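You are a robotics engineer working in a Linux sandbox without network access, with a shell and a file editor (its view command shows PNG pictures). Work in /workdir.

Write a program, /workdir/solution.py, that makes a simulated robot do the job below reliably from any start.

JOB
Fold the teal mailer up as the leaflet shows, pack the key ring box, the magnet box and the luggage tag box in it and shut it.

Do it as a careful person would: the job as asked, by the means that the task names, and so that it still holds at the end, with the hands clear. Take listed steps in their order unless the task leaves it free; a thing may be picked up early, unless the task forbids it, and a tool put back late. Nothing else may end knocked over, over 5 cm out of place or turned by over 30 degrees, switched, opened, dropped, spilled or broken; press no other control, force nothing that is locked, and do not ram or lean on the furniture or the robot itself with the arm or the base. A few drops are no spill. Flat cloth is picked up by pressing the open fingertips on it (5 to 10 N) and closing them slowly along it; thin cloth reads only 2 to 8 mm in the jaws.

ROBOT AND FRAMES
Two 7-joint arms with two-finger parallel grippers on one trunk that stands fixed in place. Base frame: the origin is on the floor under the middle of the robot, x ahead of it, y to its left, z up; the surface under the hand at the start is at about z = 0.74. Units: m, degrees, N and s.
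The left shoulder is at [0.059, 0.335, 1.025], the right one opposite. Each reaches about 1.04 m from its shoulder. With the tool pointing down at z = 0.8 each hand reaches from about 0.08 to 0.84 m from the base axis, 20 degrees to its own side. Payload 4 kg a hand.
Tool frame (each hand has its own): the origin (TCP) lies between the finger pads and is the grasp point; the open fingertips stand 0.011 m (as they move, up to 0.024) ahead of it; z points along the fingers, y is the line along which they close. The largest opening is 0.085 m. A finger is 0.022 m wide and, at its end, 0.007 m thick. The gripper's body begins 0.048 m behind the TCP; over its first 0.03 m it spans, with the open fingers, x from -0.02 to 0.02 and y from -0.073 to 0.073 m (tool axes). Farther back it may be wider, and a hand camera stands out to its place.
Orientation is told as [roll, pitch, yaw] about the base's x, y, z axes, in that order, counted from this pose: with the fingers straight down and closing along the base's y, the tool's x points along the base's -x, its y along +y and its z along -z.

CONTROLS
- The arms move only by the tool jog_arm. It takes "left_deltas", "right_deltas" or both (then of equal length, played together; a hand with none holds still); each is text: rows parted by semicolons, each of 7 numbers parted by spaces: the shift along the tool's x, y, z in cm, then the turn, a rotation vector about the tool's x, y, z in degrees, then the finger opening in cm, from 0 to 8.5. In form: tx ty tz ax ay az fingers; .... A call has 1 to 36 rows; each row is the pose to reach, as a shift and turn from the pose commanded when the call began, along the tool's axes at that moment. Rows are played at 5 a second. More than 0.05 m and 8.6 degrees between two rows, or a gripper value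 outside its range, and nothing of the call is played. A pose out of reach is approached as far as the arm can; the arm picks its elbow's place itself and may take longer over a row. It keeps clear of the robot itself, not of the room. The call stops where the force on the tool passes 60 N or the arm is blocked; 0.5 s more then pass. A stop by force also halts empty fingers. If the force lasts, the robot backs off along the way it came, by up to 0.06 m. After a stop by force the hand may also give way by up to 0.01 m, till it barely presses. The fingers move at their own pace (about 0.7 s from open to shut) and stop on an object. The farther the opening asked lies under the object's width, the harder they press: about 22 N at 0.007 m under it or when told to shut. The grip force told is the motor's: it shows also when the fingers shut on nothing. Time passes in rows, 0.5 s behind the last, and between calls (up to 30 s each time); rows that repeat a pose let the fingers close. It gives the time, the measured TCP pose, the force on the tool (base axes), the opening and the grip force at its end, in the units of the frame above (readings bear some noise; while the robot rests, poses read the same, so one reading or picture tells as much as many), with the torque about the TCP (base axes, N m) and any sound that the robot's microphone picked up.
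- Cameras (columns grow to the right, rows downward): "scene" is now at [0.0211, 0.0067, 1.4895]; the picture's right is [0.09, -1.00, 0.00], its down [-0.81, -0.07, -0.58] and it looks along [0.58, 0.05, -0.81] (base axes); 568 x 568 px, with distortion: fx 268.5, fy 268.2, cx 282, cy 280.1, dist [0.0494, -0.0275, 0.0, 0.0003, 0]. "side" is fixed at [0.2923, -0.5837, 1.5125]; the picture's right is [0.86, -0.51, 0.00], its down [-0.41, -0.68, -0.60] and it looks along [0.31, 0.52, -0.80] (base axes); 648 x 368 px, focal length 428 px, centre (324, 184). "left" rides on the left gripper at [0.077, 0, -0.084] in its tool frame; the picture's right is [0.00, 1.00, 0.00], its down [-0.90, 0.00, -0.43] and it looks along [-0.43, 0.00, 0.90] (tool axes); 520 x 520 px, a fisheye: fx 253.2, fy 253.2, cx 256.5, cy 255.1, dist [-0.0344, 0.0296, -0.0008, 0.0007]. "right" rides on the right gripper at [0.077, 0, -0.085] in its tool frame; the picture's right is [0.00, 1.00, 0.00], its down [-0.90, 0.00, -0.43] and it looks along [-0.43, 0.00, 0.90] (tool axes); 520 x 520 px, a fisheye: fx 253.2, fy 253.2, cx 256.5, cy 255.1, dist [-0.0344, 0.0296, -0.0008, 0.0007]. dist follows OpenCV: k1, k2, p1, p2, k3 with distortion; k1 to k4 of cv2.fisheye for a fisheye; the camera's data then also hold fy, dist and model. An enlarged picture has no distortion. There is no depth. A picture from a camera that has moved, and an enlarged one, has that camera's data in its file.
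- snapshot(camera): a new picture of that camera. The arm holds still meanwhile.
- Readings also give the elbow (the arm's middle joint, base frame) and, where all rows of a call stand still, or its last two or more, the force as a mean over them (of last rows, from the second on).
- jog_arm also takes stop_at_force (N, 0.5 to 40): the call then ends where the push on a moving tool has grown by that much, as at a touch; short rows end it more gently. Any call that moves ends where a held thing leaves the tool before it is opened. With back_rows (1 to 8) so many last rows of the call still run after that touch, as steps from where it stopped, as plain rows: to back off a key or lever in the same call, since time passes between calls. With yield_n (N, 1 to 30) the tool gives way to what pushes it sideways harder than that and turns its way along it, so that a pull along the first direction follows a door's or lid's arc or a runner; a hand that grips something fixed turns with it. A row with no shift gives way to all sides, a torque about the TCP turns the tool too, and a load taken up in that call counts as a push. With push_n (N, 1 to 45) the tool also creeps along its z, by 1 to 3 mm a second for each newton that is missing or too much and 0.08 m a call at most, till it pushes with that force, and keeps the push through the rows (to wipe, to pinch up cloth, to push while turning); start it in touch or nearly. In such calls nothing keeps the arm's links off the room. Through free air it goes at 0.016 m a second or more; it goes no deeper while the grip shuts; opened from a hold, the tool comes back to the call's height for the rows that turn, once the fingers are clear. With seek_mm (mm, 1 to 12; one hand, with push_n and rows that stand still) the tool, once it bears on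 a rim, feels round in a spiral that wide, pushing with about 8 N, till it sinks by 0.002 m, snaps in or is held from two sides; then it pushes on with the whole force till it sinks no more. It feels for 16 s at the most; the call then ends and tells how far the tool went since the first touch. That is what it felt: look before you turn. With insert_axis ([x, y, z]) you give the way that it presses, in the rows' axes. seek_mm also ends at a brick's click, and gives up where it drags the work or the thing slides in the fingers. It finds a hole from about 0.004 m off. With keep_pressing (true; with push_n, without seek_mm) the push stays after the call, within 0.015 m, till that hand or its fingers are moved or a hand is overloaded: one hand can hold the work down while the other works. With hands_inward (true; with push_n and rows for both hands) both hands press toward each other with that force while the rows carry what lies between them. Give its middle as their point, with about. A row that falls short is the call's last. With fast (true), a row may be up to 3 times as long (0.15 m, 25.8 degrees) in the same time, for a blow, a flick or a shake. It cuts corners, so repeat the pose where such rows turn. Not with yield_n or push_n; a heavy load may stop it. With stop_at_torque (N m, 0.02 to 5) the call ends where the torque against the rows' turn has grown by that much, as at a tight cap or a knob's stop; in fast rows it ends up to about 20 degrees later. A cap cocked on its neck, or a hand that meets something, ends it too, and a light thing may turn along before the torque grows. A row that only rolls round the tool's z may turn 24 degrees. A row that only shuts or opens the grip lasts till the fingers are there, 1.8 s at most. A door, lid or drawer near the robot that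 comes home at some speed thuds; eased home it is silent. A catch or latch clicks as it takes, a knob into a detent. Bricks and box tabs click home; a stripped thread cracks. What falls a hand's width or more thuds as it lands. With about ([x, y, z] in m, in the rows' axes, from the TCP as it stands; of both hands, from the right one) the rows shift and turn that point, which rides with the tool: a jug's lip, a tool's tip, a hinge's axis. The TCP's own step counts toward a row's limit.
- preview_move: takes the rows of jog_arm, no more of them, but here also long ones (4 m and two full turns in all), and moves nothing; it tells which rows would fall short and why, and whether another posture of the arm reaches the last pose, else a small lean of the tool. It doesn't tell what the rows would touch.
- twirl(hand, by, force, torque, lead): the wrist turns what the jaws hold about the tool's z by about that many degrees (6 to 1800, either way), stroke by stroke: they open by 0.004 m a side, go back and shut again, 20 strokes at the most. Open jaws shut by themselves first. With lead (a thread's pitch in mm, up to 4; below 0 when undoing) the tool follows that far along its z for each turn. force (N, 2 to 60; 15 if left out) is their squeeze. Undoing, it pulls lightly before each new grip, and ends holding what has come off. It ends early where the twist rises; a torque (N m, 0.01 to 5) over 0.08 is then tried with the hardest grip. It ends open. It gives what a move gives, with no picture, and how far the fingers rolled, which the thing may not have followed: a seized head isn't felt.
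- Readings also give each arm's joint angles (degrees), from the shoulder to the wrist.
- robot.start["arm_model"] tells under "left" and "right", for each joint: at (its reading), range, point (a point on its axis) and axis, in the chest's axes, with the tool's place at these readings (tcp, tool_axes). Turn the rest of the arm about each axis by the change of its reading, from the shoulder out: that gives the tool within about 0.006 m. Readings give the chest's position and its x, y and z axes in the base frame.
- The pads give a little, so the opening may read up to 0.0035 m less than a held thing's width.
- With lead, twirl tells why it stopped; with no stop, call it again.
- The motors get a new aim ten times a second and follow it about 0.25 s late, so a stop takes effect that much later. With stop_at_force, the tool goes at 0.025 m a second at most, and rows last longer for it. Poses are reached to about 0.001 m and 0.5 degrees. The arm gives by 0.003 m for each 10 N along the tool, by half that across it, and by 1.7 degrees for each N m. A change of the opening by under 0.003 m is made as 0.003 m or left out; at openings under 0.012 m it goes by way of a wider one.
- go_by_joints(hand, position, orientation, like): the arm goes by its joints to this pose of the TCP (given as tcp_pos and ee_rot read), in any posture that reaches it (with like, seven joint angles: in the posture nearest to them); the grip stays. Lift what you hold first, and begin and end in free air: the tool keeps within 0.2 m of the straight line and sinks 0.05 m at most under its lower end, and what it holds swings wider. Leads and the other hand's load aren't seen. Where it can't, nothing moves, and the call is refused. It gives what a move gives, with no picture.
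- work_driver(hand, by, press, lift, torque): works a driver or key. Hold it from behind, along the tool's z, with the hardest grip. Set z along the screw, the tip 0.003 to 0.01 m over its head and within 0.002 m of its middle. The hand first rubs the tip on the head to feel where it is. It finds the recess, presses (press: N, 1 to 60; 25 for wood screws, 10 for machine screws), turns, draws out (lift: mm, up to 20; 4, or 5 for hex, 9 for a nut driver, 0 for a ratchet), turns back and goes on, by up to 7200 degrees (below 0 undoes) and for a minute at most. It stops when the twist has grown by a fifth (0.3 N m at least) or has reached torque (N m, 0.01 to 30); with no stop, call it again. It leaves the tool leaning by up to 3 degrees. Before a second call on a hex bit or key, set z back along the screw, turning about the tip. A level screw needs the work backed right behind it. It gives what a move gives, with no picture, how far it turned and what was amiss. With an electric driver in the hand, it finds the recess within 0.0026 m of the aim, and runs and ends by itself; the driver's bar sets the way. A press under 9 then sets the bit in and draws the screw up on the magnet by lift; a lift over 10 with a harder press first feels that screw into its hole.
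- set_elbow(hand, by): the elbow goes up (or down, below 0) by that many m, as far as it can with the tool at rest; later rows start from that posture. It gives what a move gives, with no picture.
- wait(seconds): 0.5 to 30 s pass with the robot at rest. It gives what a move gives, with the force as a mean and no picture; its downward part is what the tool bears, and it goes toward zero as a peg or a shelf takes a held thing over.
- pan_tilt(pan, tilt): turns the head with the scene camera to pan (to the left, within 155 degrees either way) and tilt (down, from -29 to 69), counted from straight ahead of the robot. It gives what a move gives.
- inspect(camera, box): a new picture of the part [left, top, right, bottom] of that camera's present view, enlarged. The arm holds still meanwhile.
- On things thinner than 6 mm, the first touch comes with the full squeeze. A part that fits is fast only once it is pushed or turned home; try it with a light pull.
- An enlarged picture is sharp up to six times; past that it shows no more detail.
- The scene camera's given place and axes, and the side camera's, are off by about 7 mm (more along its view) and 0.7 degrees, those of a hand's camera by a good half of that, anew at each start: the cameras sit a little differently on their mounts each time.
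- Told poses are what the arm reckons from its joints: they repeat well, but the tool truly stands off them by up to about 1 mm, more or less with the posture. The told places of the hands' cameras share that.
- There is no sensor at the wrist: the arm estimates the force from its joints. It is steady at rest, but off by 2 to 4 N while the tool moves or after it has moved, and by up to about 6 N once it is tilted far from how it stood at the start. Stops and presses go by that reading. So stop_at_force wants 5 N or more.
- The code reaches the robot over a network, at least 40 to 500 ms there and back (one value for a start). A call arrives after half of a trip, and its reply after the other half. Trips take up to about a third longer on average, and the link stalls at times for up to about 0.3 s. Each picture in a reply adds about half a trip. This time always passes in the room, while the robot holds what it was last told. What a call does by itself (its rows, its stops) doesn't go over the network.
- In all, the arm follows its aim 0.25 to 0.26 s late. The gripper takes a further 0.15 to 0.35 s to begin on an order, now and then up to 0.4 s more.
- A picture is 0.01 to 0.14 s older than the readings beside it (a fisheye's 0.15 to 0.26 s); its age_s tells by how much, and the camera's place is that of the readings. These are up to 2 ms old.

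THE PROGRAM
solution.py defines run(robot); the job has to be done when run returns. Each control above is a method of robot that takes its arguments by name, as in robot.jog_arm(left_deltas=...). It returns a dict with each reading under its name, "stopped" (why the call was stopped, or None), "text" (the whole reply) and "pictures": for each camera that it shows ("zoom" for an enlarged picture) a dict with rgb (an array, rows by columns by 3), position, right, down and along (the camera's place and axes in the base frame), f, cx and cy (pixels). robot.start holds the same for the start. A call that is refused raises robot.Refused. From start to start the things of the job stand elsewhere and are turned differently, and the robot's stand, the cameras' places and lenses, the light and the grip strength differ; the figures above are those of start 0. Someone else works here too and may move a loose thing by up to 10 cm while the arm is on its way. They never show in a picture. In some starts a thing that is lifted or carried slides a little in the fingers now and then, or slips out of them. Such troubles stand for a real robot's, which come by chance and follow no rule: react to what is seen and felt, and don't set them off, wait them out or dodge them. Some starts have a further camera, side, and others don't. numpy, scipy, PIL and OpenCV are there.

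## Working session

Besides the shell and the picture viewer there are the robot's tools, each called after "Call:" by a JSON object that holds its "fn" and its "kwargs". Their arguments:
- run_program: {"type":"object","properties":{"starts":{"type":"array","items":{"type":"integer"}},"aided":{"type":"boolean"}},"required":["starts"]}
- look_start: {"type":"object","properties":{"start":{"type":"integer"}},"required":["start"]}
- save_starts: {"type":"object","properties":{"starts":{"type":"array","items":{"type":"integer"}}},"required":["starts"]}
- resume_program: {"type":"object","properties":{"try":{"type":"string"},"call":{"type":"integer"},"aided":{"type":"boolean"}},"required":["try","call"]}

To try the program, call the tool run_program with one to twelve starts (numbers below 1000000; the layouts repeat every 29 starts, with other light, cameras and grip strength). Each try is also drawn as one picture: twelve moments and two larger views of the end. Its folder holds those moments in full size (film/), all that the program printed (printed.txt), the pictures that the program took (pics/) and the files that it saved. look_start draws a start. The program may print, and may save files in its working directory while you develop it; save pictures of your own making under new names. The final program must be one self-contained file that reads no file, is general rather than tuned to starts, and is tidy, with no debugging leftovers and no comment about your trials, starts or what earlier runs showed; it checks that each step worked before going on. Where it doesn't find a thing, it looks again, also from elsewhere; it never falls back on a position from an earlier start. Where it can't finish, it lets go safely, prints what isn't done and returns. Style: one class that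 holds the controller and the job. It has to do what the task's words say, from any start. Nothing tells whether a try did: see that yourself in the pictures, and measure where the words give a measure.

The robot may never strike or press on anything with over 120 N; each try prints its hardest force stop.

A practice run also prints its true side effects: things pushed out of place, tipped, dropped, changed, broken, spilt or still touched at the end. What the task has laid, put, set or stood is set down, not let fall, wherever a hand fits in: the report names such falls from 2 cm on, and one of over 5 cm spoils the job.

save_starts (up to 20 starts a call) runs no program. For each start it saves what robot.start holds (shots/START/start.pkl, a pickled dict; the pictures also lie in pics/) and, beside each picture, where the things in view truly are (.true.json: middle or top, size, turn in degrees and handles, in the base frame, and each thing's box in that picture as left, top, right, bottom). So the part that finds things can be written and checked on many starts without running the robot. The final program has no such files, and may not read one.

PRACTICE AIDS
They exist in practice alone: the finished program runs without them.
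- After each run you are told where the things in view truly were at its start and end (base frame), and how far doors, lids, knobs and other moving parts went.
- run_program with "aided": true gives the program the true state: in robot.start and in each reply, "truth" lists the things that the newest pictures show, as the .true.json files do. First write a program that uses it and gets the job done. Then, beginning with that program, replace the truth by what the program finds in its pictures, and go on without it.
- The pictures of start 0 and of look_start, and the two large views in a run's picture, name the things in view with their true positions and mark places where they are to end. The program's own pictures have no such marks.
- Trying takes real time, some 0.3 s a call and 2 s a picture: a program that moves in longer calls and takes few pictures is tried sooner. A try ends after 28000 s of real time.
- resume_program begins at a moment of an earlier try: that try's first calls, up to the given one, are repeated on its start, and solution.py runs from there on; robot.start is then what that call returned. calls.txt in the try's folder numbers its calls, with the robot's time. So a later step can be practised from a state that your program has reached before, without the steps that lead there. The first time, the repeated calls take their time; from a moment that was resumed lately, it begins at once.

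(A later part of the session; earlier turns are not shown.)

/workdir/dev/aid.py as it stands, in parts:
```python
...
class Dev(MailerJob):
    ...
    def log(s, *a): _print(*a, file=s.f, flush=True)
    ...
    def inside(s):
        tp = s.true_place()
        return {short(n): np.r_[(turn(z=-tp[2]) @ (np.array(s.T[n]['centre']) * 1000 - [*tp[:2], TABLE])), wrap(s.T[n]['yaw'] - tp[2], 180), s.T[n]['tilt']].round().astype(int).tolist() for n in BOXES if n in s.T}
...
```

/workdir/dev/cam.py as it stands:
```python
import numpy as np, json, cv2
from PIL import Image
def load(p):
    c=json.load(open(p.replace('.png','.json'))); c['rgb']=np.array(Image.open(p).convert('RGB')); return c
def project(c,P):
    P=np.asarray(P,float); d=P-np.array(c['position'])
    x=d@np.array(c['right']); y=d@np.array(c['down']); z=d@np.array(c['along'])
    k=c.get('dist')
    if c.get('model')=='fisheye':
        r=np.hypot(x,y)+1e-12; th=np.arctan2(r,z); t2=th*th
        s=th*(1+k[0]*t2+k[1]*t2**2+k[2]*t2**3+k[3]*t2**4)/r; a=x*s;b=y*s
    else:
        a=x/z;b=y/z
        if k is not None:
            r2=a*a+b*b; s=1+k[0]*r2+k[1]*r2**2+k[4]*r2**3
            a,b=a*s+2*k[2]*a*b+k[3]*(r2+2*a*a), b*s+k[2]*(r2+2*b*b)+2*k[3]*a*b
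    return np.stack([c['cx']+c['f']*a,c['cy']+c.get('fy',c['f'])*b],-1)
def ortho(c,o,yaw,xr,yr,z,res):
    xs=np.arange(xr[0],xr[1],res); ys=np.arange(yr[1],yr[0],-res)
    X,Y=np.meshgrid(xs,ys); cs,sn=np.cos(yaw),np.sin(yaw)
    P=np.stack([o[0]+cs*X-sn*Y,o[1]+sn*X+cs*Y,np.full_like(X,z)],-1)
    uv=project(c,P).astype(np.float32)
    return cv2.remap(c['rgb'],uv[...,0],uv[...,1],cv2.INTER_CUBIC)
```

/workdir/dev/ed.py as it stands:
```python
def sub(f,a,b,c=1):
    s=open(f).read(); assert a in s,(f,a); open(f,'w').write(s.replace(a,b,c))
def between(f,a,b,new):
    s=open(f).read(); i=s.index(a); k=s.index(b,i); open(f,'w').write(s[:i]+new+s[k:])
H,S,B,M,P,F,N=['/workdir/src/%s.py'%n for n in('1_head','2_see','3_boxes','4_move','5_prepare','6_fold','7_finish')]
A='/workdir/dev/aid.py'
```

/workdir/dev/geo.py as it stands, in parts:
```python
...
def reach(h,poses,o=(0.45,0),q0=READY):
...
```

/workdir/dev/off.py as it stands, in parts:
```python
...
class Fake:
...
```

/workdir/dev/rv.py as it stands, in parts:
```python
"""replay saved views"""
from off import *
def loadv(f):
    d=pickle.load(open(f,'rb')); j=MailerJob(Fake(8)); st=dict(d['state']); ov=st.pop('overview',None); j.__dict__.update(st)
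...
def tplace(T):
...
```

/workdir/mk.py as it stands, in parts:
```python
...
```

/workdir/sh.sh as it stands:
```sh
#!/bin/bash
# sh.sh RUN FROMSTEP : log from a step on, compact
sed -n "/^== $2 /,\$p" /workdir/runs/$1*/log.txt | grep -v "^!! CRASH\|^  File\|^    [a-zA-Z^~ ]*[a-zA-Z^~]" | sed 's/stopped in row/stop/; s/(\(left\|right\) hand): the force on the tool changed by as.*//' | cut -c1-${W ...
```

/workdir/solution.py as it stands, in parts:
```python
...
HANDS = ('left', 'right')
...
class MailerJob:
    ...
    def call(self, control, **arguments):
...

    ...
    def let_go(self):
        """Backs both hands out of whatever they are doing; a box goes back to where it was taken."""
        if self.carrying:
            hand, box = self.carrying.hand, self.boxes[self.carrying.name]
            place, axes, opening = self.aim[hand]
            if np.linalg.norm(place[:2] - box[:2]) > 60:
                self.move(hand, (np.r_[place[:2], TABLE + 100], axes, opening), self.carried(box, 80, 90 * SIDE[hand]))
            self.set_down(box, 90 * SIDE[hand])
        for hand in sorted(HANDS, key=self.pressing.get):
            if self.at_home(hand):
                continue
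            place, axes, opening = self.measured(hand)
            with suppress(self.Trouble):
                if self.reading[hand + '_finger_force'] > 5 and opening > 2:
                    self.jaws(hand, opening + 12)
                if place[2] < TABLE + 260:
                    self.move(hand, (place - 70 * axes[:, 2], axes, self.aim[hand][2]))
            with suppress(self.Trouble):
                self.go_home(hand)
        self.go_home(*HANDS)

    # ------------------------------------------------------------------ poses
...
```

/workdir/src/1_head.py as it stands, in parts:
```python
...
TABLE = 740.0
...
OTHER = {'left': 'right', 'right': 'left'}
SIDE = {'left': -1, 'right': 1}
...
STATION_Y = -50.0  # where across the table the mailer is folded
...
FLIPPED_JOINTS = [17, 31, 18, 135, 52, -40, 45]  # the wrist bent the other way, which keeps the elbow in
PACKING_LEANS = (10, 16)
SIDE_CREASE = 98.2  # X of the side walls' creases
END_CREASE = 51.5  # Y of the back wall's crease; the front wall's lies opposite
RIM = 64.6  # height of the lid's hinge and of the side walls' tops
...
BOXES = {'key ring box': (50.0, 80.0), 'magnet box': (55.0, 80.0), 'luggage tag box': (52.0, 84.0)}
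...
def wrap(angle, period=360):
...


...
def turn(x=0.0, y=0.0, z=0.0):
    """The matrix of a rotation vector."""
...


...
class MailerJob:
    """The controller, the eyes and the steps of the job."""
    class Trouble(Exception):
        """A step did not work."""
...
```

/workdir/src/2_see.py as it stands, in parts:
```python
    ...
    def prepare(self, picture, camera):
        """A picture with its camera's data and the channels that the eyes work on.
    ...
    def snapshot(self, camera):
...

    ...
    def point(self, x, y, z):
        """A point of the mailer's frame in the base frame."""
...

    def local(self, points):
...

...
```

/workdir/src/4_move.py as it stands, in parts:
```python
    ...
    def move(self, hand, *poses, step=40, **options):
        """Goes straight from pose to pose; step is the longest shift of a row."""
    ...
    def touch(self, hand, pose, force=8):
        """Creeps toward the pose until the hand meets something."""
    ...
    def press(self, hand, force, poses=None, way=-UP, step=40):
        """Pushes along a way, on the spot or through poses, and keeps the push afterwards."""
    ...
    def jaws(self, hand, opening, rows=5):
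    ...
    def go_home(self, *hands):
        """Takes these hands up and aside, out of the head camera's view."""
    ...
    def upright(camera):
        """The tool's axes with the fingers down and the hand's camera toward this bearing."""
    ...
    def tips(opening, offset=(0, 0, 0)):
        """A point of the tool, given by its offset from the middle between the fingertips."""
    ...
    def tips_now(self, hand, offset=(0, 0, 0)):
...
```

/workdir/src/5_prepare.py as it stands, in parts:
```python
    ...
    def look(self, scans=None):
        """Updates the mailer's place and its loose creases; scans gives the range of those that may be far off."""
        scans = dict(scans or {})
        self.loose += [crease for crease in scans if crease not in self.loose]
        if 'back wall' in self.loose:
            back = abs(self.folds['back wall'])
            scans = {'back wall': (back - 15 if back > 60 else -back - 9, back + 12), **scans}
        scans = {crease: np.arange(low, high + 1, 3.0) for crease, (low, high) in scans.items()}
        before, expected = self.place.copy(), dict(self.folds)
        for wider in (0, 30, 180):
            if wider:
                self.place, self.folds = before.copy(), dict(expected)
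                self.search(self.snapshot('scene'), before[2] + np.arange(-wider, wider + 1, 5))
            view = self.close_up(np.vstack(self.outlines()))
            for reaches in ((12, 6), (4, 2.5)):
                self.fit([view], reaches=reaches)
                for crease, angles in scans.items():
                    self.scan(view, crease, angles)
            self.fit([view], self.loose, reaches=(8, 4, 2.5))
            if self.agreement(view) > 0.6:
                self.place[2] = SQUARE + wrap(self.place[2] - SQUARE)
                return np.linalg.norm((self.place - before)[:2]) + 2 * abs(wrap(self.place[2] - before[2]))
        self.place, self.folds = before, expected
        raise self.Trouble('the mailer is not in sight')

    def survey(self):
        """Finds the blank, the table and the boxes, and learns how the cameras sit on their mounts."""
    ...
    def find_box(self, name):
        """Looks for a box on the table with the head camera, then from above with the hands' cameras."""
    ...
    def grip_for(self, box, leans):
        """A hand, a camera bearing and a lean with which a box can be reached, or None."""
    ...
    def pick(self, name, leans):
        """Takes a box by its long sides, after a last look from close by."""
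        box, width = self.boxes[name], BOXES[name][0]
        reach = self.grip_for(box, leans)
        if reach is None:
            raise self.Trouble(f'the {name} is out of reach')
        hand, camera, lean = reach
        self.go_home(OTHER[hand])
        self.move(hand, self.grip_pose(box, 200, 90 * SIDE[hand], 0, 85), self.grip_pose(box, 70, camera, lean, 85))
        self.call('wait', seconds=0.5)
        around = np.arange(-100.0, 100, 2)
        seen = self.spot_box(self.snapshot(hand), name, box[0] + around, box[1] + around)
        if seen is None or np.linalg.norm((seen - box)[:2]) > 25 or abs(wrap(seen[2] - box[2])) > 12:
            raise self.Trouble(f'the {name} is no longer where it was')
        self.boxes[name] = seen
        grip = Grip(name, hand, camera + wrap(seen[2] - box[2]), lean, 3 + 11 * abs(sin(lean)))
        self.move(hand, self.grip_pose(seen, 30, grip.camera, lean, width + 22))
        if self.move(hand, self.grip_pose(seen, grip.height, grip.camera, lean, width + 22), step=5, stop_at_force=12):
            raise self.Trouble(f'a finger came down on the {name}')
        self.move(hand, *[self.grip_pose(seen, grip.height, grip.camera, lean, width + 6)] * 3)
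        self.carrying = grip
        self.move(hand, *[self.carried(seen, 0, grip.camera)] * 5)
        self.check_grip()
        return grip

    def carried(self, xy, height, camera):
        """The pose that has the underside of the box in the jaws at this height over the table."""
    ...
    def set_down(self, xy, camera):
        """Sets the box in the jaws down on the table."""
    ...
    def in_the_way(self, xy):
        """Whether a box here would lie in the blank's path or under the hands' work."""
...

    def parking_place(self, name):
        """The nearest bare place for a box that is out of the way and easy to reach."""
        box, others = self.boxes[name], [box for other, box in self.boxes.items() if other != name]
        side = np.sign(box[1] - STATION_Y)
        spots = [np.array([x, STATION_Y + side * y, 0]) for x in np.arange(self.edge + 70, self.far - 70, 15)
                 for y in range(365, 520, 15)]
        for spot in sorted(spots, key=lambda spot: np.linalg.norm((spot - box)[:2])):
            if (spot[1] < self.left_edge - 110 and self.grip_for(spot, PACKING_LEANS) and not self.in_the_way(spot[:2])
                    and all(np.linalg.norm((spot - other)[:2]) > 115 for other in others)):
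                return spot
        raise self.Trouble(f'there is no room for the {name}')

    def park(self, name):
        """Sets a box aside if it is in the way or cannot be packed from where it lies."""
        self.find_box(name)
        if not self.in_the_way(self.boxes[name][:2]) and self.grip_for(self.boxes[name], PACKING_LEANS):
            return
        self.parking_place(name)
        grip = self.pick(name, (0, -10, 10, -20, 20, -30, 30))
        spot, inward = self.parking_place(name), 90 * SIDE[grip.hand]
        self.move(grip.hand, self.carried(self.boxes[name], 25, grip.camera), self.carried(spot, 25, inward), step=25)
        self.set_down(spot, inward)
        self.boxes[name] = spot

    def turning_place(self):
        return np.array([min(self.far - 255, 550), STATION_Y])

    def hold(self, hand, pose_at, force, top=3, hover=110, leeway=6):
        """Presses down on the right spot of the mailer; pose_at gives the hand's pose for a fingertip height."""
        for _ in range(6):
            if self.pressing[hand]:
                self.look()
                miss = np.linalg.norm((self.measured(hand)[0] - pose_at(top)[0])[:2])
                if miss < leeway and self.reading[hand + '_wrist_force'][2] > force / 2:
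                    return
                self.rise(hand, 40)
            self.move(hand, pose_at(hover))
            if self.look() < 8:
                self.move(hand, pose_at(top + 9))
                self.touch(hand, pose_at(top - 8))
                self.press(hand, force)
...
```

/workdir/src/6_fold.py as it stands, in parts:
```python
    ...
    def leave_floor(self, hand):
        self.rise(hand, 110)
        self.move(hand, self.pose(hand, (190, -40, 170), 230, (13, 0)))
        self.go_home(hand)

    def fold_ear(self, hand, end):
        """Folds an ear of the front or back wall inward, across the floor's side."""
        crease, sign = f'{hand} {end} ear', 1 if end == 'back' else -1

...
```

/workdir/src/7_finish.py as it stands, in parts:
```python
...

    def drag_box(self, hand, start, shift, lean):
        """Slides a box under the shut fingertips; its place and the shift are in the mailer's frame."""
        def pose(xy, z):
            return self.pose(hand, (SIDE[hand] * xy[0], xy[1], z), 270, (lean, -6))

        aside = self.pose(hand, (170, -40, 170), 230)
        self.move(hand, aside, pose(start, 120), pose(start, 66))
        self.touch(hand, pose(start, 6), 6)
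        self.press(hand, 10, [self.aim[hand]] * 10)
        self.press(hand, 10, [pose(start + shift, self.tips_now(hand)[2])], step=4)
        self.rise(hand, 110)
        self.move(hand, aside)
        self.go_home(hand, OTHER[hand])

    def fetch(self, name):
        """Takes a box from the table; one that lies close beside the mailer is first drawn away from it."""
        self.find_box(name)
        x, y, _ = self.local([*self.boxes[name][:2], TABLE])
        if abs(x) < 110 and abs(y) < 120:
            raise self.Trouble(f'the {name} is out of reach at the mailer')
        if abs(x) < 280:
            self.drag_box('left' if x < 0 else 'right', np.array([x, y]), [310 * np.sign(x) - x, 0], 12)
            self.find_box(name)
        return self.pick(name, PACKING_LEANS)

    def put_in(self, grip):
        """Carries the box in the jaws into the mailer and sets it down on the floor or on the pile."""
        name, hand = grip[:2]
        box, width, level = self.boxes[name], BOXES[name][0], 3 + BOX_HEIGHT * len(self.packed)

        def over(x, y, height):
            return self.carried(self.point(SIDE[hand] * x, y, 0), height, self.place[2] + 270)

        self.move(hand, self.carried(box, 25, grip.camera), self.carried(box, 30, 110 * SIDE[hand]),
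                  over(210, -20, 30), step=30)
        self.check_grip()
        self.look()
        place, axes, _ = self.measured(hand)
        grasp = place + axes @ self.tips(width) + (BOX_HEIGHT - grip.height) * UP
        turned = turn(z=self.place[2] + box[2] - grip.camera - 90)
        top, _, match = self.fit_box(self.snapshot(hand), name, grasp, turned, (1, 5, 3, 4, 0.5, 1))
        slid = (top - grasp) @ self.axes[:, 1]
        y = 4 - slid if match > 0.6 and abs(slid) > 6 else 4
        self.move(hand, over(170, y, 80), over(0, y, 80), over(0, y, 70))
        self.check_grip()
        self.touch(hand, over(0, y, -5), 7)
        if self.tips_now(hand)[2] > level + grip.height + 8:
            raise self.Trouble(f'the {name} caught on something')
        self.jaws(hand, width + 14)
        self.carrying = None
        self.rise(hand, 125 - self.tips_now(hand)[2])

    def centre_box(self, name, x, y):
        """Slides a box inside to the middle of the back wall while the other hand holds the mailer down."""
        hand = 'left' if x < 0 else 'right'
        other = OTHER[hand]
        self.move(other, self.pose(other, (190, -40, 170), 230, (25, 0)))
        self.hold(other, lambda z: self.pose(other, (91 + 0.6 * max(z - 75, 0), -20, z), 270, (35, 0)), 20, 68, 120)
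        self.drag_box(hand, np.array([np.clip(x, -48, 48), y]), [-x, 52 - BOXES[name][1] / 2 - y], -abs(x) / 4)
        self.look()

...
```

```bash
cd /workdir; ./sh.sh 059_start41 22 | cut -c1-130 | head -24; grep " box .* krb" runs/059_start41/log.txt | head -5; grep table runs/059_start41/log.txt | cut -c1-60; for r in 33:423 35:431 44:46; do echo "## $r"; grep -B4 -A3 "TROUBLE ${r#*:} " runs/059_start${r%:*}/log.txt | cut -c1-170; done
```

```text
== 22 pack the key ring box (call 368)
 look 369 x1 [469. -52. -90.] err [-0.6 -0.3 -0.3] q 0.97 {} tilt 0 | bw=89 fw=89 lbe=89 lfe=89 liw=85 low=90 lwt=94 rbe=89 rfe=89
 box 370 krb scene [303. 316.   0.] z 0.748 tilt 0 err [ 2.1 -0.4 -0.6] m 0.88
   371 jog left tip [-366.1 -165.2   69.8] F [-0.7  0.7  1.4] w 85.1 q [ 22  22  -1 138  32  30  38]  
 box 373 krb left [303. 316.   0.] z 0.748 tilt 0 err [-0.7 -2.6 -0.6] m 0.90
   374 jog left tip [-364.9 -167.8   29.7] F [0.6 0.7 1.1] w 72.0 q [ 27  29   4 140  38  21  30]  
   375 jog left tip [-365.  -168.2    5.4] F [-0.3  0.6  1.8] w 72.0 q [ 31  34   9 141  42  14  26]  
   376 jog left tip [-365.1 -168.     6. ] F [-0.9  1.   0.8] w 56.0 q [ 30  34   8 141  42  16  27]  
   377 jog left tip [-364.7 -168.1    4.8] F [-0.3  1.3  0.4] w 43.9 q [ 30  33   8 141  41  16  27]  
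!! TROUBLE 377 While trying to pack the key ring box: the key ring box is not in the jaws.
   378 jog left tip [-345.1 -168.    71.7] F [0.2 1.4 1.1] w 43.9 q [ 24  21  -5 136  29  34  36]  
   379 jog left tip [-345.  -168.6  239.1] F [-0.5  0.6 -0.2] w 43.9 q [ 18  -1  -9 119  15  70  57]  
   380 go_ left tip [-391.3 -120.4  317.8] F [-1.6  0.2  0.2] w 43.9 q [-15  -2 -13 102   0  80  92]  
 look 381 x1 [469. -52. -90.] err [-0.4 -0.4 -0.3] q 0.97 {} tilt 0 | bw=89 fw=89 lbe=89 lfe=89 liw=85 low=90 lwt=94 rbe=89 rfe=89
 box 382 krb scene [280. 367.   0.] z 0.748 tilt 0 err [ 3.2 -0.  -0.5] m 0.87
!! TROUBLE 382 While trying to pack the key ring box: the key ring box is out of reach.
 look 383 x1 [469. -52. -90.] err [-0.5 -0.3 -0.3] q 0.97 {} tilt 0 | bw=89 fw=89 lbe=89 lfe=89 liw=85 low=90 lwt=94 rbe=89 rfe=89
 box 384 krb scene [280. 367.   0.] z 0.748 tilt 0 err [ 3.2  0.  -0.5] m 0.87
!! TROUBLE 384 While trying to pack the key ring box: the key ring box is out of reach.
 look 385 x1 [469. -52. -90.] err [-0.5 -0.3 -0.3] q 0.97 {} tilt 0 | bw=89 fw=89 lbe=89 lfe=89 liw=85 low=90 lwt=94 rbe=89 rfe=89
 box 386 krb scene [280. 367.   0.] z 0.748 tilt 0 err [ 3.2  0.  -0.5] m 0.87
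!! TROUBLE 386 While trying to pack the key ring box: the key ring box is out of reach.
 look 387 x1 [469. -52. -90.] err [-0.5 -0.3 -0.3] q 0.97 {} tilt 0 | bw=89 fw=89 lbe=89 lfe=89 liw=85 low=90 lwt=94 rbe=89 rfe=89
 box 388 krb scene [280. 367.   0.] z 0.748 tilt 0 err [ 3.2  0.  -0.5] m 0.87
 box 34 krb scene [270. 241.  58.] z 0.748 tilt 0 err [ 2.4  0.4 -1.2] m 0.87
 box 37 krb scene [270. 241.  58.] z 0.748 tilt 0 err [ 2.4  0.4 -1.1] m 0.87
 box 41 krb left [270. 241.  58.] z 0.748 tilt 0 err [ 0.5 -1.3 -1.3] m 0.90
 box 370 krb scene [303. 316.   0.] z 0.748 tilt 0 err [ 2.1 -0.4 -0.6] m 0.88
 box 373 krb left [303. 316.   0.] z 0.748 tilt 0 err [-0.7 -2.6 -0.6] m 0.90
== 0 survey the table (call 0)
 table 202.0 652.0 580.0 {'scene': array([-3.5,  0.2, -0.6, 
## 33:423
   420 jog right tip [364.1  23.1   4.7] F [ 0.3 -0.8  1.1] w 77.1 q [-10  44 -10 104  30  36  68]  
   421 jog right tip [363.8  22.6   5. ] F [ 0.3 -0.6 -0.8] w 61.2 q [-10  44 -10 104  30  36  68]  
   422 jog right tip [364.1  22.4   4.8] F [-0.2 -0.6 -0.6] w 54.3 q [-10  44 -10 104  30  36  69]  
   423 jog right tip [286.7   2.   34.4] F [-1.1 -0.9 -0.8] w 49.2 q [-13  37 -24 116  46  30 100] stopped in row 9 (right hand): the held thing left the tool; the comma 
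!! TROUBLE 423 While trying to pack the magnet box: the magnet box slipped out of the jaws.
   424 jog right tip [278.9  -8.3 103.6] F [-1.1  0.8 -1.7] w 49.2 q [-19  29 -33 114  37  39 108]  
   425 jog right tip [279.8  -8.9 239.4] F [-0.2  0.2 -0.2] w 49.2 q [-27  17 -42 101  22  61 123]  
   426 go_ right tip [ 289.9 -144.4  319.1] F [-0.4  0.2 -1.2] w 49.2 q [-30  -2 -27 102  -1  80  94]  
## 35:431
   428 jog left tip [-501.3 -145.8    3.9] F [-0.8 -0.2 -0.6] w 58.5 q [ -4  33  14 141  27   5  79]  
   429 jog left tip [-501.5 -144.7    4.4] F [-0.5 -1.2  1.3] w 51.2 q [ -4  32  13 141  27   5  79]  
   430 jog left tip [-395.4  -99.6   34.6] F [-0.4 -0.2 -1.3] w 51.2 q [  7  26   1 139  40  11  90]  
   431 jog left tip [-259.8  -42.9   34. ] F [-1.1  0.1 -1.2] w 46.5 q [ 13  31 -14 126  41  20 104] stopped in row 6 (left hand): the held thing left the tool; the comma
!! TROUBLE 431 While trying to pack the luggage tag box: the luggage tag box slipped out of the jaws.
   432 jog left tip [-256.9  -55.1  103.6] F [ 0.5 -0.9 -0.3] w 46.5 q [  5  21 -26 124  30  33 114]  
   433 jog left tip [-257.2  -54.9  238.8] F [-0.7 -0.4 -0.9] w 46.5 q [ -6   8 -34 110  13  57 132]  
   434 go_ left tip [-393.  -110.5  317.9] F [ 0.7 -0.3 -0.7] w 46.5 q [-20  -2 -17 102   0  80  93]  
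## 44:46
   43 jog right tip [289.   70.2   3. ] F [ 0.3 -0.8  0.5] w 77.2 q [14 53 -6 79  7 48 27]  
   44 jog right tip [288.9  70.1   3. ] F [-1.2 -0.5 -1.4] w 61.2 q [14 53 -6 79  7 49 27]  
   45 jog right tip [289.2  70.1   2.8] F [ 0.  -0.8 -0.3] w 53.9 q [14 53 -6 79  7 49 27]  
   46 jog right tip [409.6  37.9  26.4] F [ 1.1 -0.7 -2. ] w 48.8 q [ -2  48 -13  84  13  48  55] stopped in row 7 (right hand): the held thing left the tool; the comma 
!! TROUBLE 46 While trying to set the magnet box aside: the magnet box slipped out of the jaws.
   47 jog right tip [409.9  37.6  96.8] F [-0.2  1.3 -2.4] w 48.8 q [ -3  43 -14  81  11  57  56]  
   48 jog right tip [409.8  38.1 238.2] F [-1.6 -0.8 -1.6] w 48.8 q [ -3  35 -16  67   9  78  58]  
   49 go_ right tip [ 400.3 -219.8  318.7] F [ 1.   0.3 -0.9] w 48.8 q [-22  -2 -19 102  -1  80  93]  
```

```bash
cd /workdir; cp -r src src_v5; PYTHONPATH=dev python3 - <<'E'
from ed import *
sub(H,"PACKING_LEANS = (10, 16)\n","PACKING_LEANS = (10, 16)\nPARKING_LEANS = (0, -10, 10, -20, 20, -30, 30)\n")
between(N,"    def drag_box(self","    def put_in(self",'''    def fetch(self, name):
        """Takes a box from the table, where need be after drawing it away from the mailer or into reach."""
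        self.find_box(name)
        x, y, _ = self.local([*self.boxes[name][:2], TABLE])
        if abs(x) < 110 and abs(y) < 120:
            raise self.Trouble(f'the {name} is out of reach at the mailer')
        if abs(x) < 280 or not self.grip_for(self.boxes[name], PACKING_LEANS):
            self.draw_out(name)
        return self.pick(name, PACKING_LEANS)

''')
sub(N,"""        self.drag_box(hand, np.array([np.clip(x, -48, 48), y]), [-x, 52 - BOXES[name][1] / 2 - y], -abs(x) / 4)
""","""        start = self.point(np.clip(x, -48, 48), y, 0)
        self.drag_box(hand, start, start + self.axes @ [-x, 52 - BOXES[name][1] / 2 - y, 0], (-6, x / 4))
""")
between(P,"    def parking_place(self","    def turning_place(self",'''    def parking_place(self, name):
        """A bare place near a box that is out of the way and easy to reach."""
        box = self.boxes[name]
        others = [place for other, place in self.boxes.items() if other != name and other not in self.packed]
        side = np.sign(box[1] - STATION_Y)
        spots = [np.array([x, STATION_Y + side * y, 0]) for x in np.arange(self.edge + 70, self.far - 70, 15)
                 for y in range(365, 520, 15)]
        for spot in sorted(spots, key=lambda spot: np.linalg.norm((spot - box)[:2]) + 2 * max(400 - spot[0], 0)):
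            if (spot[1] < self.left_edge - 110 and self.grip_for(spot, PACKING_LEANS) and not self.in_the_way(spot[:2])
                    and all(np.linalg.norm((spot - other)[:2]) > 115 for other in others)):
                return spot
        raise self.Trouble(f'there is no room for the {name}')

    def drag_box(self, hand, start, goal, lean):
        """Slides a box under the shut fingertips, with the hand leaning toward the base's x and y."""
        axes = turn(-lean[1], lean[0]) @ self.upright(180)

        def pose(xy, height):
            return np.array([*xy[:2], TABLE + height]) - axes @ self.tips(0), axes, 0

        self.move(hand, pose(start, 230), pose(start, 66))
        self.touch(hand, pose(start, 6), 6)
        self.press(hand, 10, [self.aim[hand]] * 10)
        self.press(hand, 10, [pose(goal, self.tips_now(hand)[2])], step=4)
        self.go_home(hand, OTHER[hand])

    def draw_out(self, name):
        """Slides a box that the jaws cannot get at to a parking place."""
        box = self.boxes[name]
        hand = 'left' if box[1] > STATION_Y else 'right'
        forward, outward = np.clip([(420 - box[0]) / 6, (320 - abs(box[1] - STATION_Y)) / 10], -15, [30, 12])
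        self.drag_box(hand, box, self.parking_place(name), (forward, -SIDE[hand] * outward))
        self.find_box(name)

    def park(self, name):
        """Sets a box aside if it is in the way or cannot be packed from where it lies."""
        self.find_box(name)
        if not self.grip_for(self.boxes[name], PARKING_LEANS):
            self.draw_out(name)
        if not self.in_the_way(self.boxes[name][:2]) and self.grip_for(self.boxes[name], PACKING_LEANS):
            return
        spot = self.parking_place(name)
        grip = self.pick(name, PARKING_LEANS)
        inward = 90 * SIDE[grip.hand]
        self.move(grip.hand, self.carried(self.boxes[name], 25, grip.camera), self.carried(spot, 25, inward), step=25)
        self.set_down(spot, inward)
        self.boxes[name] = spot

''')
sub(P,"""            raise self.Trouble(f'a finger came down on the {name}')
""","""            self.go_home(hand)
            self.find_box(name)
            self.draw_out(name)
            raise self.Trouble(f'a finger met something at the {name}')
""")
E
cat > dev/x3.py <<'E'

DROPS = {'key ring box': [(400, -240, 2, 90), (150, 0, 5, 0), (40, -3, 70, 8)], 'magnet box': [(380, -235, 2, -90)], 'luggage tag box': []}
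def put_in(s, grip):
    name, hand = grip[:2]
    if not DROPS[name]: return MailerJob.put_in(s, grip)
    x, y, h, yaw = DROPS[name].pop(0); box = s.boxes[name]
    over = lambda x, y, height, yaw=0: s.carried(s.point(SIDE[hand] * x, y, 0), height, s.place[2] + 270 + yaw)
    if x > 300:
        s.move(hand, s.carried(box, 25, grip.camera), s.carried([310, -335 * SIDE[hand]], 25, 90 * SIDE[hand])); s.set_down([310, -335 * SIDE[hand]], 90 * SIDE[hand])
        s.drag_box(hand, np.array([310, -335 * SIDE[hand]]), [245, -345 * SIDE[hand]], (30, 0))
    else:
        s.move(hand, s.carried(box, 25, grip.camera), s.carried(box, 30, 110 * SIDE[hand]), over(210, -20, 30), step=30)
        if x < 140: s.move(hand, over(170, y, 80))
        s.move(hand, over(x, y, h + 10, yaw), over(x, y, h, yaw))
        s.jaws(hand, 70); s.carrying = None
    s.snapshot('scene'); s.log(' DROPPED', name, s.inside())
    raise s.Trouble('test drop')
Dev.put_in = put_in
E
python3 mk.py run=059_start41 step=22 trust=0 extra=dev/x3.py
```

```text
resume call 368
```

Call:
{"fn": "resume_program", "kwargs": {"try": "059_start41", "call": 368, "aided": true}}

```text
start 41: the program ran to its end; ended at 1558 s after 322 calls; force stops 0; side effects: gift keyring was dropped, not set down; key ring box was let fall 7 cm into its place; picture: runs/060_start41/film.png
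truly, at the start (base frame, m): teal mailer middle [0.323, 0.006, 0.741], turned -105.0 degrees; key ring box middle [0.27, 0.241, 0.748], turned 58.0 degrees; teal mailer inside top [0.327, 0.005, 0.743], turned -105.0 degrees; magnet box middle [0.506, -0.343, 0.748], turned 104.0 degrees; luggage tag box middle [0.419, 0.384, 0.748], turned -60.0 degrees; teal mailer right lid wing middle [0.452, -0.144, 0.741], turned to 0.0 degrees (shut 90.0, open 0.0); teal mailer right back ear middle [0.37, -0.129, 0.741], turned to 0.0 degrees (shut 90.0, open 0.0); teal mailer left inner wall middle [0.376, 0.198, 0.741], turned to -0.0 degrees (shut 90.0, open 0.0); teal mailer left wall top middle [0.367, 0.165, 0.741], turned to -0.0 degrees (shut 90.0, open 0.0); teal mailer lid middle [0.482, -0.038, 0.741], turned to -0.0 degrees (shut 90.0, open 0.0); teal mailer right outer wall middle [0.289, -0.119, 0.741], turned to -0.0 degrees (shut 90.0, open 0.0); teal mailer back wall middle [0.403, -0.016, 0.741], turned to -0.0 degrees (shut 90.0, open 0.0); teal mailer right wall top middle [0.279, -0.153, 0.741], turned to -0.0 degrees (shut 90.0, open 0.0); teal mailer right inner wall middle [0.27, -0.186, 0.741], turned to -0.0 degrees (shut 90.0, open 0.0); teal mailer tuck flap middle [0.557, -0.058, 0.741], turned to -0.0 degrees (shut 90.0, open 0.0); teal mailer left outer wall middle [0.357, 0.131, 0.741], turned to -0.0 degrees (shut 90.0, open 0.0)
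truly, at the end (base frame, m): teal mailer middle [0.478, -0.07, 0.741], turned -90.0 degrees; key ring box middle [0.482, -0.057, 0.751], turned -72.0 degrees; teal mailer inside top [0.482, -0.07, 0.743], turned -90.0 degrees; magnet box middle [0.484, -0.07, 0.767], turned -89.0 degrees; luggage tag box middle [0.485, -0.07, 0.783], turned -90.0 degrees; teal mailer right wall top middle [0.479, -0.165, 0.804], turned to 94.1 degrees (shut 90.0, open 0.0); teal mailer right front ear middle [0.45, -0.165, 0.772], turned to 89.4 degrees (shut 90.0, open 0.0); teal mailer right outer wall middle [0.479, -0.169, 0.773], turned to 89.6 degrees (shut 90.0, open 0.0); teal mailer right lid wing middle [0.48, -0.157, 0.779], turned to 89.0 degrees (shut 90.0, open 0.0); teal mailer right inner wall middle [0.479, -0.161, 0.773], turned to 85.3 degrees (shut 90.0, open 0.0); teal mailer right back ear middle [0.507, -0.165, 0.771], turned to 89.5 degrees (shut 90.0, open 0.0); teal mailer lid middle [0.479, -0.07, 0.802], turned to 91.3 degrees (shut 90.0, open 0.0); teal mailer front wall middle [0.426, -0.07, 0.773], turned to 89.2 degrees (shut 90.0, open 0.0); teal mailer tuck flap middle [0.429, -0.07, 0.772], turned to 88.3 degrees (shut 90.0, open 0.0); teal mailer left wall top middle [0.478, 0.025, 0.804], turned to 93.1 degrees (shut 90.0, open 0.0); teal mailer back wall middle [0.529, -0.07, 0.773], turned to 91.2 degrees (shut 90.0, open 0.0)
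truly, parts that move: teal mailer right lid wing turns from 90 (shut) to 0 (open) degrees: 0 at the start, 0 to 152.3 on the way, 89 at the end; teal mailer right back ear turns from 90 (shut) to 0 (open) degrees: 0 at the start, -45.5 to 148 on the way, 89.5 at the end; teal mailer left inner wall turns from 90 (shut) to 0 (open) degrees: -0 at the start, -0.2 to 109.8 on the way, 86.2 at the end; teal mailer left wall top turns from 90 (shut) to 0 (open) degrees: -0 at the start, -0.6 to 98.2 on the way, 93.1 at the end; teal mailer lid turns from 90 (shut) to 0 (open) degrees: -0 at the start, -40.2 to 91.5 on the way, 91.3 at the end; teal mailer right outer wall turns from 90 (shut) to 0 (open) degrees: -0 at the start, -0 to 90.4 on the way, 89.6 at the end; teal mailer back wall turns from 90 (shut) to 0 (open) degrees: -0 at the start, -0 to 152.7 on the way, 91.2 at the end; teal mailer right wall top turns from 90 (shut) to 0 (open) degrees: -0 at the start, -0 to 95 on the way, 94.1 at the end
```

```bash
cd /workdir; cut -c1-150 runs/060_start41/log.txt | grep -v "^   [0-9]* \(jog\|go_\)\|^ look" | sed 's/| .*//' | head -60
```

```text
== 22 pack the key ring box (call 368)
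 box 370 krb scene [303. 316.   0.] z 0.748 tilt 0 err [ 2.1 -0.4 -0.6] m 0.88
 box 373 krb left [303. 316.   0.] z 0.748 tilt 0 err [-1.  -2.7 -0.7] m 0.91
!! TROUBLE 377 While trying to pack the key ring box: the key ring box is not in the jaws.
 box 382 krb scene [280. 367.   0.] z 0.748 tilt 0 err [ 3.2  0.  -0.5] m 0.87
 box 391 krb scene [314. 332.   0.] z 0.748 tilt 0 err [ 2.8 -0.3 -0.7] m 0.86
 box 394 krb left [314. 332.   0.] z 0.748 tilt 0 err [-0.6 -2.5 -0.5] m 0.90
   407 elbow [ 290.8  422.  1364.2] -> [ 289.  398. 1371.]  [0.1 0.3 0.5]
 DROPPED key ring box {'krb': [-400, -222, 8, 83, 0], 'mb': [364, 45, 8, -90, 0], 'ltb': [-436, -49, 8, 30, 0]}
!! TROUBLE 414 While trying to pack the key ring box: test drop.
!! BOX 421 krb right [246. 348.  -7.] z 0.748 tilt 0 err None m 0.31
 found inside krb None true [-400, -222, 8, 83, 0]
 box 422 krb scene [246. 348.  -7.] z 0.748 tilt 0 err [ 3.5 -0.2 -0.6] m 0.87
 box 431 krb scene [310. 327.   7.] z 0.748 tilt 0 err [ 2.6 -0.1 -1.1] m 0.86
 box 434 krb left [310. 327.   7.] z 0.748 tilt 0 err [-0.5 -2.2 -1.2] m 0.90
 DROPPED key ring box {'krb': [-166, 4, 8, -2, 0], 'mb': [348, 37, 8, 89, 0], 'ltb': [-454, -43, 8, 29, 0]}
!! TROUBLE 443 While trying to pack the key ring box: test drop.
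!! BOX 453 krb right [471.  97. -91.] z 0.748 tilt 0 err None m 0.34
 found inside krb None true [-166, 4, 8, -2, 0]
 box 454 krb scene [471.  97. -91.] z 0.748 tilt 0 err [ 1.2  0.5 -1. ] m 0.85
 box 464 krb scene [527. 312. -76.] z 0.748 tilt 0 err [ 2.9 -1.   0.1] m 0.85
 box 468 krb left [527. 312. -76.] z 0.748 tilt 0 err [-2.  -1.9 -0.1] m 0.89
 DROPPED key ring box {'krb': [-40, -1, 11, 6, 0], 'mb': [348, 37, 8, 89, 0], 'ltb': [-454, -43, 8, 29, 0]}
!! TROUBLE 479 While trying to pack the key ring box: test drop.
 box 489 krb right [468. -29. -83.] z 0.751 tilt 0 err [ 1.1  0.2 -0.4] m 0.84
 found inside krb [-40.6  -1.2   5.5] true [-40, -1, 11, 6, 0]
 box 513 krb right [475. -51. -77.] z 0.751 tilt 0 err [0.9 0.1 0.6] m 0.87
 found inside krb [-18.1   4.9  12.6] true [-18, 5, 11, 12, 0]
 box 537 krb right [474. -56. -71.] z 0.751 tilt 0 err [0.8 0.1 0.4] m 0.87
 found inside krb [-12.9   3.4  18.6] true [-13, 4, 11, 18, 0]
!! ELBOW 0.5021 wall 580.0
 inside {'krb': [-13, 4, 11, 18, 0], 'mb': [348, 37, 8, 89, 0], 'ltb': [-454, -43, 8, 29, 0]}
== 23 pack the magnet box (call 537)
 box 539 mb scene [ 513. -416. -180.] z 0.748 tilt 0 err [-1.8  1.2 -1.1] m 0.94
 box 542 mb right [ 513. -416. -180.] z 0.748 tilt 0 err [ 0.2  1.  -1. ] m 0.97
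 DROPPED magnet box {'krb': [-13, 4, 11, 18, 0], 'mb': [273, -231, 8, -89, 0], 'ltb': [-454, -43, 8, 29, 0]}
!! TROUBLE 559 While trying to pack the magnet box: test drop.
!! BOX 566 mb right [ 244. -346. -178.] z 0.748 tilt 0 err None m 0.00
 found inside mb None true [273, -231, 8, -89, 0]
 box 567 mb scene [ 244. -346. -178.] z 0.748 tilt 0 err [-0.6  2.6 -1.6] m 0.95
 box 575 mb scene [ 405. -419. -166.] z 0.748 tilt 0 err [-1.8  1.2 -1.5] m 0.94
 box 578 mb right [ 405. -419. -166.] z 0.748 tilt 0 err [ 0.2  0.5 -1. ] m 0.97
 note in hand mb [-1.2  4.3 -1.5] 0.90
 box 595 mb right [476. -69. -89.] z 0.767 tilt 0 err [-0.1  0.3 -0.8] m 0.96
 found inside mb [-0.3  4.  -0.8] true [0, 6, 27, 0, 0]
 inside {'krb': [-13, 4, 11, 18, 0], 'mb': [0, 6, 27, 0, 0], 'ltb': [-454, -43, 8, 29, 0]}
== 24 pack the luggage tag box (call 595)
 box 597 ltb scene [419. 384. -60.] z 0.748 tilt 0 err [ 2.1 -2.  -0.5] m 0.95
 box 601 ltb left [419. 384. -60.] z 0.748 tilt 0 err [-2.6 -2.9 -0.9] m 0.97
 note in hand ltb [ 0.5  1.5 -1.3] 0.88
 box 620 ltb left [478. -69. -89.] z 0.783 tilt 0 err [-3.6 -1.8 -1.2] m 0.96
 found inside ltb [ 0.2  4.7 -1.1] true [0, 8, 43, 0, 0]
 inside {'krb': [-13, 4, 11, 18, 0], 'mb': [0, 6, 27, 0, 0], 'ltb': [0, 8, 43, 0, 0]}
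== 25 fold the right wing in (call 620)
== 26 fold the left wing in (call 635)
== 27 fold the flap (call 655)
== 28 shut the lid (call 672)
 note shut lid 93.0
 note shut flap 72.0
END bw=91 f=88 fw=89 lbe=90 lfe=90 liw=86 low=90 lwt=93 lw=89 l=91 rbe=90 rfe=89 riw=85 row=90 rwt=94 rw=89 {'krb': [-13, 4, 11, 18, 0], 'mb': [0, 6, 
```

```bash
cd /workdir; grep -h "note shut" runs/059_*/log.txt | awk '{printf "%s=%s ", $3, $4}'; echo; grep -h "^ look" runs/059_*/log.txt | sed 's/.* q \([0-9.]*\).*/\1/' | sort -n | head -8 | tr '\n' ' '; echo; grep -h "^ box" runs/059_*/log.txt | awk '{k=$3" "$4; if(!(k in m)||$NF<m[k])m[k]=$NF} END{for(k in m)print k,m[k]}' | sort; python3 mk.py final; awk 'length>120' solution.py; grep -n "open(\|pickle\|truth" solution.py; wc solution.py; cp solution.py final_v1.py
```

```text
lid=93.0 flap=90.0 lid=93.0 flap=90.0 lid=93.0 flap=72.0 lid=93.0 flap=72.0 lid=93.0 flap=90.0 lid=93.0 flap=72.0 lid=93.0 flap=90.0 lid=93.0 flap=72.0 lid=93.0 flap=90.0 lid=93.0 flap=72.0 lid=93.0 flap=90.0 
0.61 0.62 0.62 0.62 0.86 0.86 0.87 0.87 
krb left 0.80
krb scene 0.84
ltb left 0.95
ltb right 0.96
ltb scene 0.94
mb right 0.92
mb scene 0.90
 1520  9474 80665 solution.py
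```

```bash
cd /workdir; grep -n "^ look.* q 0\.[67]" runs/05[49]_*/log.txt | cut -c1-220; cmp solution.py final_v1.py && echo final-built
```

```text
runs/054_start0/log.txt:165: look 170 x1 [443.1 -48.9 -92. ] err [ 0.2 -0.4  0.3] q 0.76 {'bw': (-31, -25), 'fw': (46, 40)} tilt 25 | bw=25 fw=40
runs/054_start16/log.txt:180: look 185 x1 [409.  -47.  -96.2] err [-1.  -0.6 -0.3] q 0.66 {'bw': (16, 24)} tilt 8 | bw=24 fw=38 liw=7 low=-2 lwt=-6
runs/054_start16/log.txt:208: look 212 x1 [ 430.8  -40.9 -104.1] err [ 1.5 -1.8 -0.2] q 0.78 {'bw': (-17, -24)} tilt 19 | bw=24 fw=38
runs/054_start16/log.txt:210: look 214 x1 [ 430.8  -40.9 -104. ] err [ 2.6 -1.5 -0.3] q 0.78 {'bw': (-17, -24)} tilt 19 | bw=24 fw=38
runs/059_start38/log.txt:5: look 6 x1 [540.  46.   1.] err [10.4 -0.5 -0.7] q 0.62 {} tilt 0 | 
runs/059_start38/log.txt:19: look 33 x1 [540.  46.   1.] err [10.5 -0.5 -0.7] q 0.62 {} tilt 0 | 
runs/059_start40/log.txt:5: look 6 x1 [ 461.   21. -139.] err [-0.2  0.7  1.1] q 0.61 {} tilt 0 | 
runs/059_start40/log.txt:19: look 33 x1 [ 461.   21. -139.] err [-0.2  0.4  1.1] q 0.62 {} tilt 0 | 
final-built
```

```bash
cd /workdir; for f in runs/05[0249]_*/log.txt; do grep -m1 "^ look\|VISION" $f | sed 's/.* q \([0-9.]*\).*/\1/'; done | sort -n | tr '\n' ' '; echo; for r in 38 40; do grep -A1 " table" runs/059_start$r/log.txt | cut -c1-260 | head -1; done; ls runs/059_start40/view_00[0-3]*.pkl | xargs -n1 basename | tr '\n' ' '; cat dev/off.py | head -30
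```

```text
0.61 0.62 0.86 0.86 0.86 0.86 0.87 0.91 0.92 0.96 0.98 0.98 0.99 0.99 0.99 0.99 0.99 0.99 0.99 0.99 1.00 1.00 1.00 1.00 1.00 1.00 1.00 1.00 1.00 1.00 1.00 1.00 1.00 
== 0 survey the table (call 0)
== 0 survey the table (call 0)
view_0005.pkl view_0006.pkl view_0007.pkl view_0011.pkl view_0015.pkl view_0019.pkl view_0024.pkl view_0027.pkl view_0030.pkl view_0033.pkl view_0034.pkl view_0035.pkl view_0036.pkl view_0037.pkl view_0038.pkl import sys,os,pickle,json,time,types
sys.path.insert(0,'/workdir/dev')
import numpy as np, cv2
from PIL import Image
np.set_printoptions(suppress=True,linewidth=200,precision=1)
import glob
src=''.join(open(f).read() for f in sorted(glob.glob('/workdir/src/[0-9]_*.py')))
exec(compile(src,'all','exec'))
from cam import load
class Fake:
    def __init__(s,i=8): s.start=pickle.load(open(f'/workdir/shots/{i}/start.pkl','rb'))
if not hasattr(MailerJob,'measured'): MailerJob.measured=lambda s,h:(1000*np.array(s.reading[h+'_tcp_pos']),Rotation.from_euler('xyz',s.reading[h+'_ee_rot'],degrees=True).as_matrix()@FINGERS_DOWN,1000*s.reading[h+'_opening'])
def truth(i):
    t=json.load(open(f'/workdir/shots/{i}/pics/000_scene.true.json')); return {x['name']:x for x in t['things']}
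def draw(j,v,S=1):
    im=np.clip(v['rgb']*200,0,255).astype(np.uint8); im=cv2.resize(im,None,fx=S,fy=S,interpolation=cv2.INTER_CUBIC)
    ch,px,n=j.contour(v); sup=j.find_edges(v['teal'],px,n,2)[1]>0.03
    for p,s in zip(px,sup): cv2.circle(im,tuple(int(a) for a in np.clip(((p+0.5)*S-0.5)*16,-1e5,1e5)),16,(255,255,0) if s>0.5 else (255,0,0),-1,cv2.LINE_AA,4)
    return im
def sheet(ims,cols=3,size=600,labels=None):
    ims=[cv2.resize(i,(size,size*ims[0].shape[0]//ims[0].shape[1]),interpolation=cv2.INTER_AREA) for i in ims]
    for k,l in enumerate(labels or []): cv2.putText(ims[k],str(l),(4,16),0,0.5,(0,0,255),1,cv2.LINE_AA)
    ims+=[ims[0]*0]*(-len(ims)%cols)
    Image.fromarray(np.vstack([np.hstack(ims[k:k+cols]) for k in range(0,len(ims),cols)])).save('/workdir/m.png')
```

```bash
cd /workdir; PYTHONPATH=dev python3 - <<'E'
from ed import *
sub(P,"""        before, expected = self.place.copy(), dict(self.folds)
""","""        before, expected = self.place.copy(), dict(self.folds)
        least = 0.6 if self.mounts['scene'].any() else 0.25  # the contour fits less well until the mount is known
""")
sub(P,"if self.agreement(view) > 0.6:","if self.agreement(view) > least:")
E
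cd dev; cat > k9.py <<'E'
from rv import *
class R(MailerJob):
    def __init__(s,run,rng,k):
        super().__init__(Fake(8)); s.D=[pickle.load(open(f,'rb')) for f in sorted(glob.glob('/workdir/runs/%s/view_00[0-4]*.pkl'%run))]
        s.D=[d for d in s.D if d['step'].startswith('survey')]; s.i={'left':0,'right':0}; s.qs=[]
        s.err={c:(rng.normal(size=3)*[4,4,8]*k*(1 if c=='scene' else .55),rng.normal(size=3)*.4*k*(1 if c=='scene' else .55)) for c in s.mounts}
    def get(s,d):
        p=dict(d['pic'],rgb=cv2.imdecode(d['pic']['rgb'],-1)); A=np.array([p['right'],p['down'],p['along']]); t,r=s.err[d['camera']]
        p['position']=np.array(p['position'])+t@A/1000; p['right'],p['down'],p['along']=turn(*r)@A
        s.reading=dict(s.reading,**d['reading']); return s.prepare(p,d['camera'])
    def snapshot(s,c):
        if c=='scene': return s.get(s.D[0])
        L=[d for d in s.D if d['camera']==c]; s.i[c]+=1; return s.get(L[(s.i[c]-1)%3])
    def close_up(s,*a): return s.get(s.D[1])
    def move(s,*a,**k): pass
    go_home=call=move
    def agreement(s,v): q=super().agreement(v); s.qs.append(q); return q
rng=np.random.default_rng(int(sys.argv[1]))
for run in sys.argv[2:]:
    for k in (0,1,1.3,1.6):
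        j=R(run,rng,k)
        try: j.survey(); n=len(j.qs); j.look(); res='ok'
        except j.Trouble as e: res=str(e)
        e=j.place-tplace(j.D[1]['T']); e[2]=wrap(e[2])
        print(run[4:],k,j.err['scene'][0].round(),res,'q',np.round(np.array(j.qs)*100).astype(int),'err',e,'edge',j.edge,j.left_edge,flush=True)
E
(python3 k9.py 1 059_start38 059_start32 059_start36 > /tmp/a.txt 2>&1 &  python3 k9.py 2 059_start40 059_start43 059_start39 > /tmp/b.txt 2>&1; wait); cat /tmp/a.txt /tmp/b.txt
```

```text
start38 0 [0. 0. 0.] ok q [ 62  62 100  91 100  92  96 100  96 100] err [0.1 0.8 0.1] edge 298.0 684.0
start38 1 [-3. -1.  0.] ok q [ 55  55 100  91 100  92  96 100  96 100] err [0.2 0.9 0.2] edge 298.0 684.0
start38 1.3 [-3. -9.  2.] ok q [ 59  59 100  91 100  92  96 100  96 100] err [ 0.   0.8 -0.2] edge 298.0 684.0
start38 1.6 [ 6. -7. 12.] ok q [ 85  85 100  91 100  92  96 100  96 100] err [ 0.1  0.8 -0. ] edge 298.0 684.0
start32 0 [-0.  0.  0.] ok q [ 86  86 100  91 100  92  92 100  88 100] err [ 0.  -0.4  0.2] edge 292.0 582.0
start32 1 [ 4.  1. -1.] ok q [ 83  83 100  91 100  92  92 100  88 100] err [ 0.1 -0.3  0.1] edge 292.0 582.0
start32 1.3 [ 9. -1. -7.] ok q [ 63  63 100  91 100  92  92 100  88 100] err [-0.  -0.5  0.3] edge 292.0 582.0
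start32 1.6 [ -8.   4. -11.] ok q [ 55  55 100  91 100  92  92 100  88 100] err [ 0.1 -0.3 -0. ] edge 292.0 582.0
start36 0 [ 0. -0. -0.] ok q [ 99  99  99  96 100  92  95 100  86  99] err [0.6 0.4 0.3] edge 248.0 684.0
start36 1 [-3.  1.  6.] ok q [ 80  80  99  96 100  92  95 100  86  99] err [0.6 0.5 0.5] edge 250.0 684.0
start36 1.3 [  3.   1. -10.] ok q [ 68  67  99  96 100  92  95 100  86  99] err [0.6 0.4 0.4] edge 250.0 684.0
start36 1.6 [ 4. -7. 23.] ok q [ 27  27  99  96 100  92  95 100  87  99] err [0.7 0.3 0.3] edge 248.0 684.0
start40 0 [ 0. -0. -0.] ok q [ 61  60 100  96 100  87  95 100  90 100] err [-0.7  0.1 -0.1] edge 200.0 532.0
start40 1 [ 1. -4.  7.] ok q [ 69  70 100  96 100  87  95 100  90 100] err [-0.8  0.1 -0.1] edge 200.0 532.0
start40 1.3 [ -1.   5. -12.] ok q [ 40  40 100  96 100  87  95 100  90 100] err [-0.9  0.4  0.3] edge 198.0 532.0
start40 1.6 [ 1.  6. 30.] ok q [ 98  98 100  96 100  87  95 100  90 100] err [-0.6 -0.1 -0.4] edge 200.0 532.0
start43 0 [-0.  0. -0.] ok q [ 87  87 100  92 100  97  88 100  93 100] err [ 0.5  0.5 -0.4] edge 200.0 688.0
start43 1 [ 6. -3.  1.] ok q [ 69  69 100  92 100  97  88 100  93 100] err [ 0.5  0.5 -0.3] edge 200.0 688.0
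start43 1.3 [10. -5. 10.] ok q [ 85  85 100  92 100  97  88 100  93 100] err [ 0.6  0.5 -0.5] edge 200.0 688.0
start43 1.6 [ -4.  -3. -17.] ok q [ 44  44 100  92 100  97  88 100  93 100] err [ 0.6  0.5 -0.4] edge 200.0 688.0
start39 0 [-0.  0. -0.] ok q [100 100 100  88 100  96  87 100  98 100] err [ 0.2  0.2 -0.2] edge 196.0 582.0
start39 1 [-1. -8.  6.] ok q [100 100 100  88 100  96  87 100  98 100] err [ 0.2  0.1 -0.2] edge 196.0 582.0
start39 1.3 [ 4. -6. -9.] ok q [ 83  83 100  87 100  96  87 100  98 100] err [ 0.2 -0.2 -0. ] edge 196.0 582.0
start39 1.6 [  9. -12.   6.] ok q [100 100 100  88 100  96  87 100  98 100] err [ 0.2 -0.1 -0.1] edge 196.0 584.0
```

```bash
cd /workdir; PYTHONPATH=dev python3 - <<'E'
from ed import *
sub(P,"else 0.25  #","else 0.2  #")
sub(P,"""        self.go_home(*HANDS)
        self.call('pan_tilt'""","""        self.mounts = dict.fromkeys(self.mounts, np.zeros(6))
        self.go_home(*HANDS)
        self.call('pan_tilt'""")
E
grep -h "^   [0-9]* jog" runs/059_*/log.txt | sed 's/.* w \([0-9.]*\) .*/\1/' | awk '$1>0.8 && $1<7' | sort -n | uniq -c | tr '\n' ';' | tr -s ' '; echo; cd dev; python3 k9.py 5 059_start45; cd ..; python3 mk.py final; cp solution.py final_v1.py; awk 'length>120' solution.py
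```

```text
 17 2.7; 14 2.8; 18 2.9; 7 3.1; 18 3.2; 5 3.3;
start45 0 [-0. -0. -0.] ok q [ 96  96 100  91 100  94  93 100  96 100] err [-0.  -0.7 -0. ] edge 248.0 630.0
start45 1 [-3. -2. -6.] ok q [ 87  87 100  91 100  94  93 100  96 100] err [-0.  -0.7 -0.1] edge 248.0 630.0
start45 1.3 [-6. -7.  2.] ok q [ 65  65 100  91 100  94  93 100  96 100] err [-0.  -0.6 -0.2] edge 248.0 630.0
start45 1.6 [-2. -5. 19.] ok q [ 97  97 100  91 100  94  93 100  96 100] err [-0.1 -0.8  0.2] edge 246.0 630.0
```

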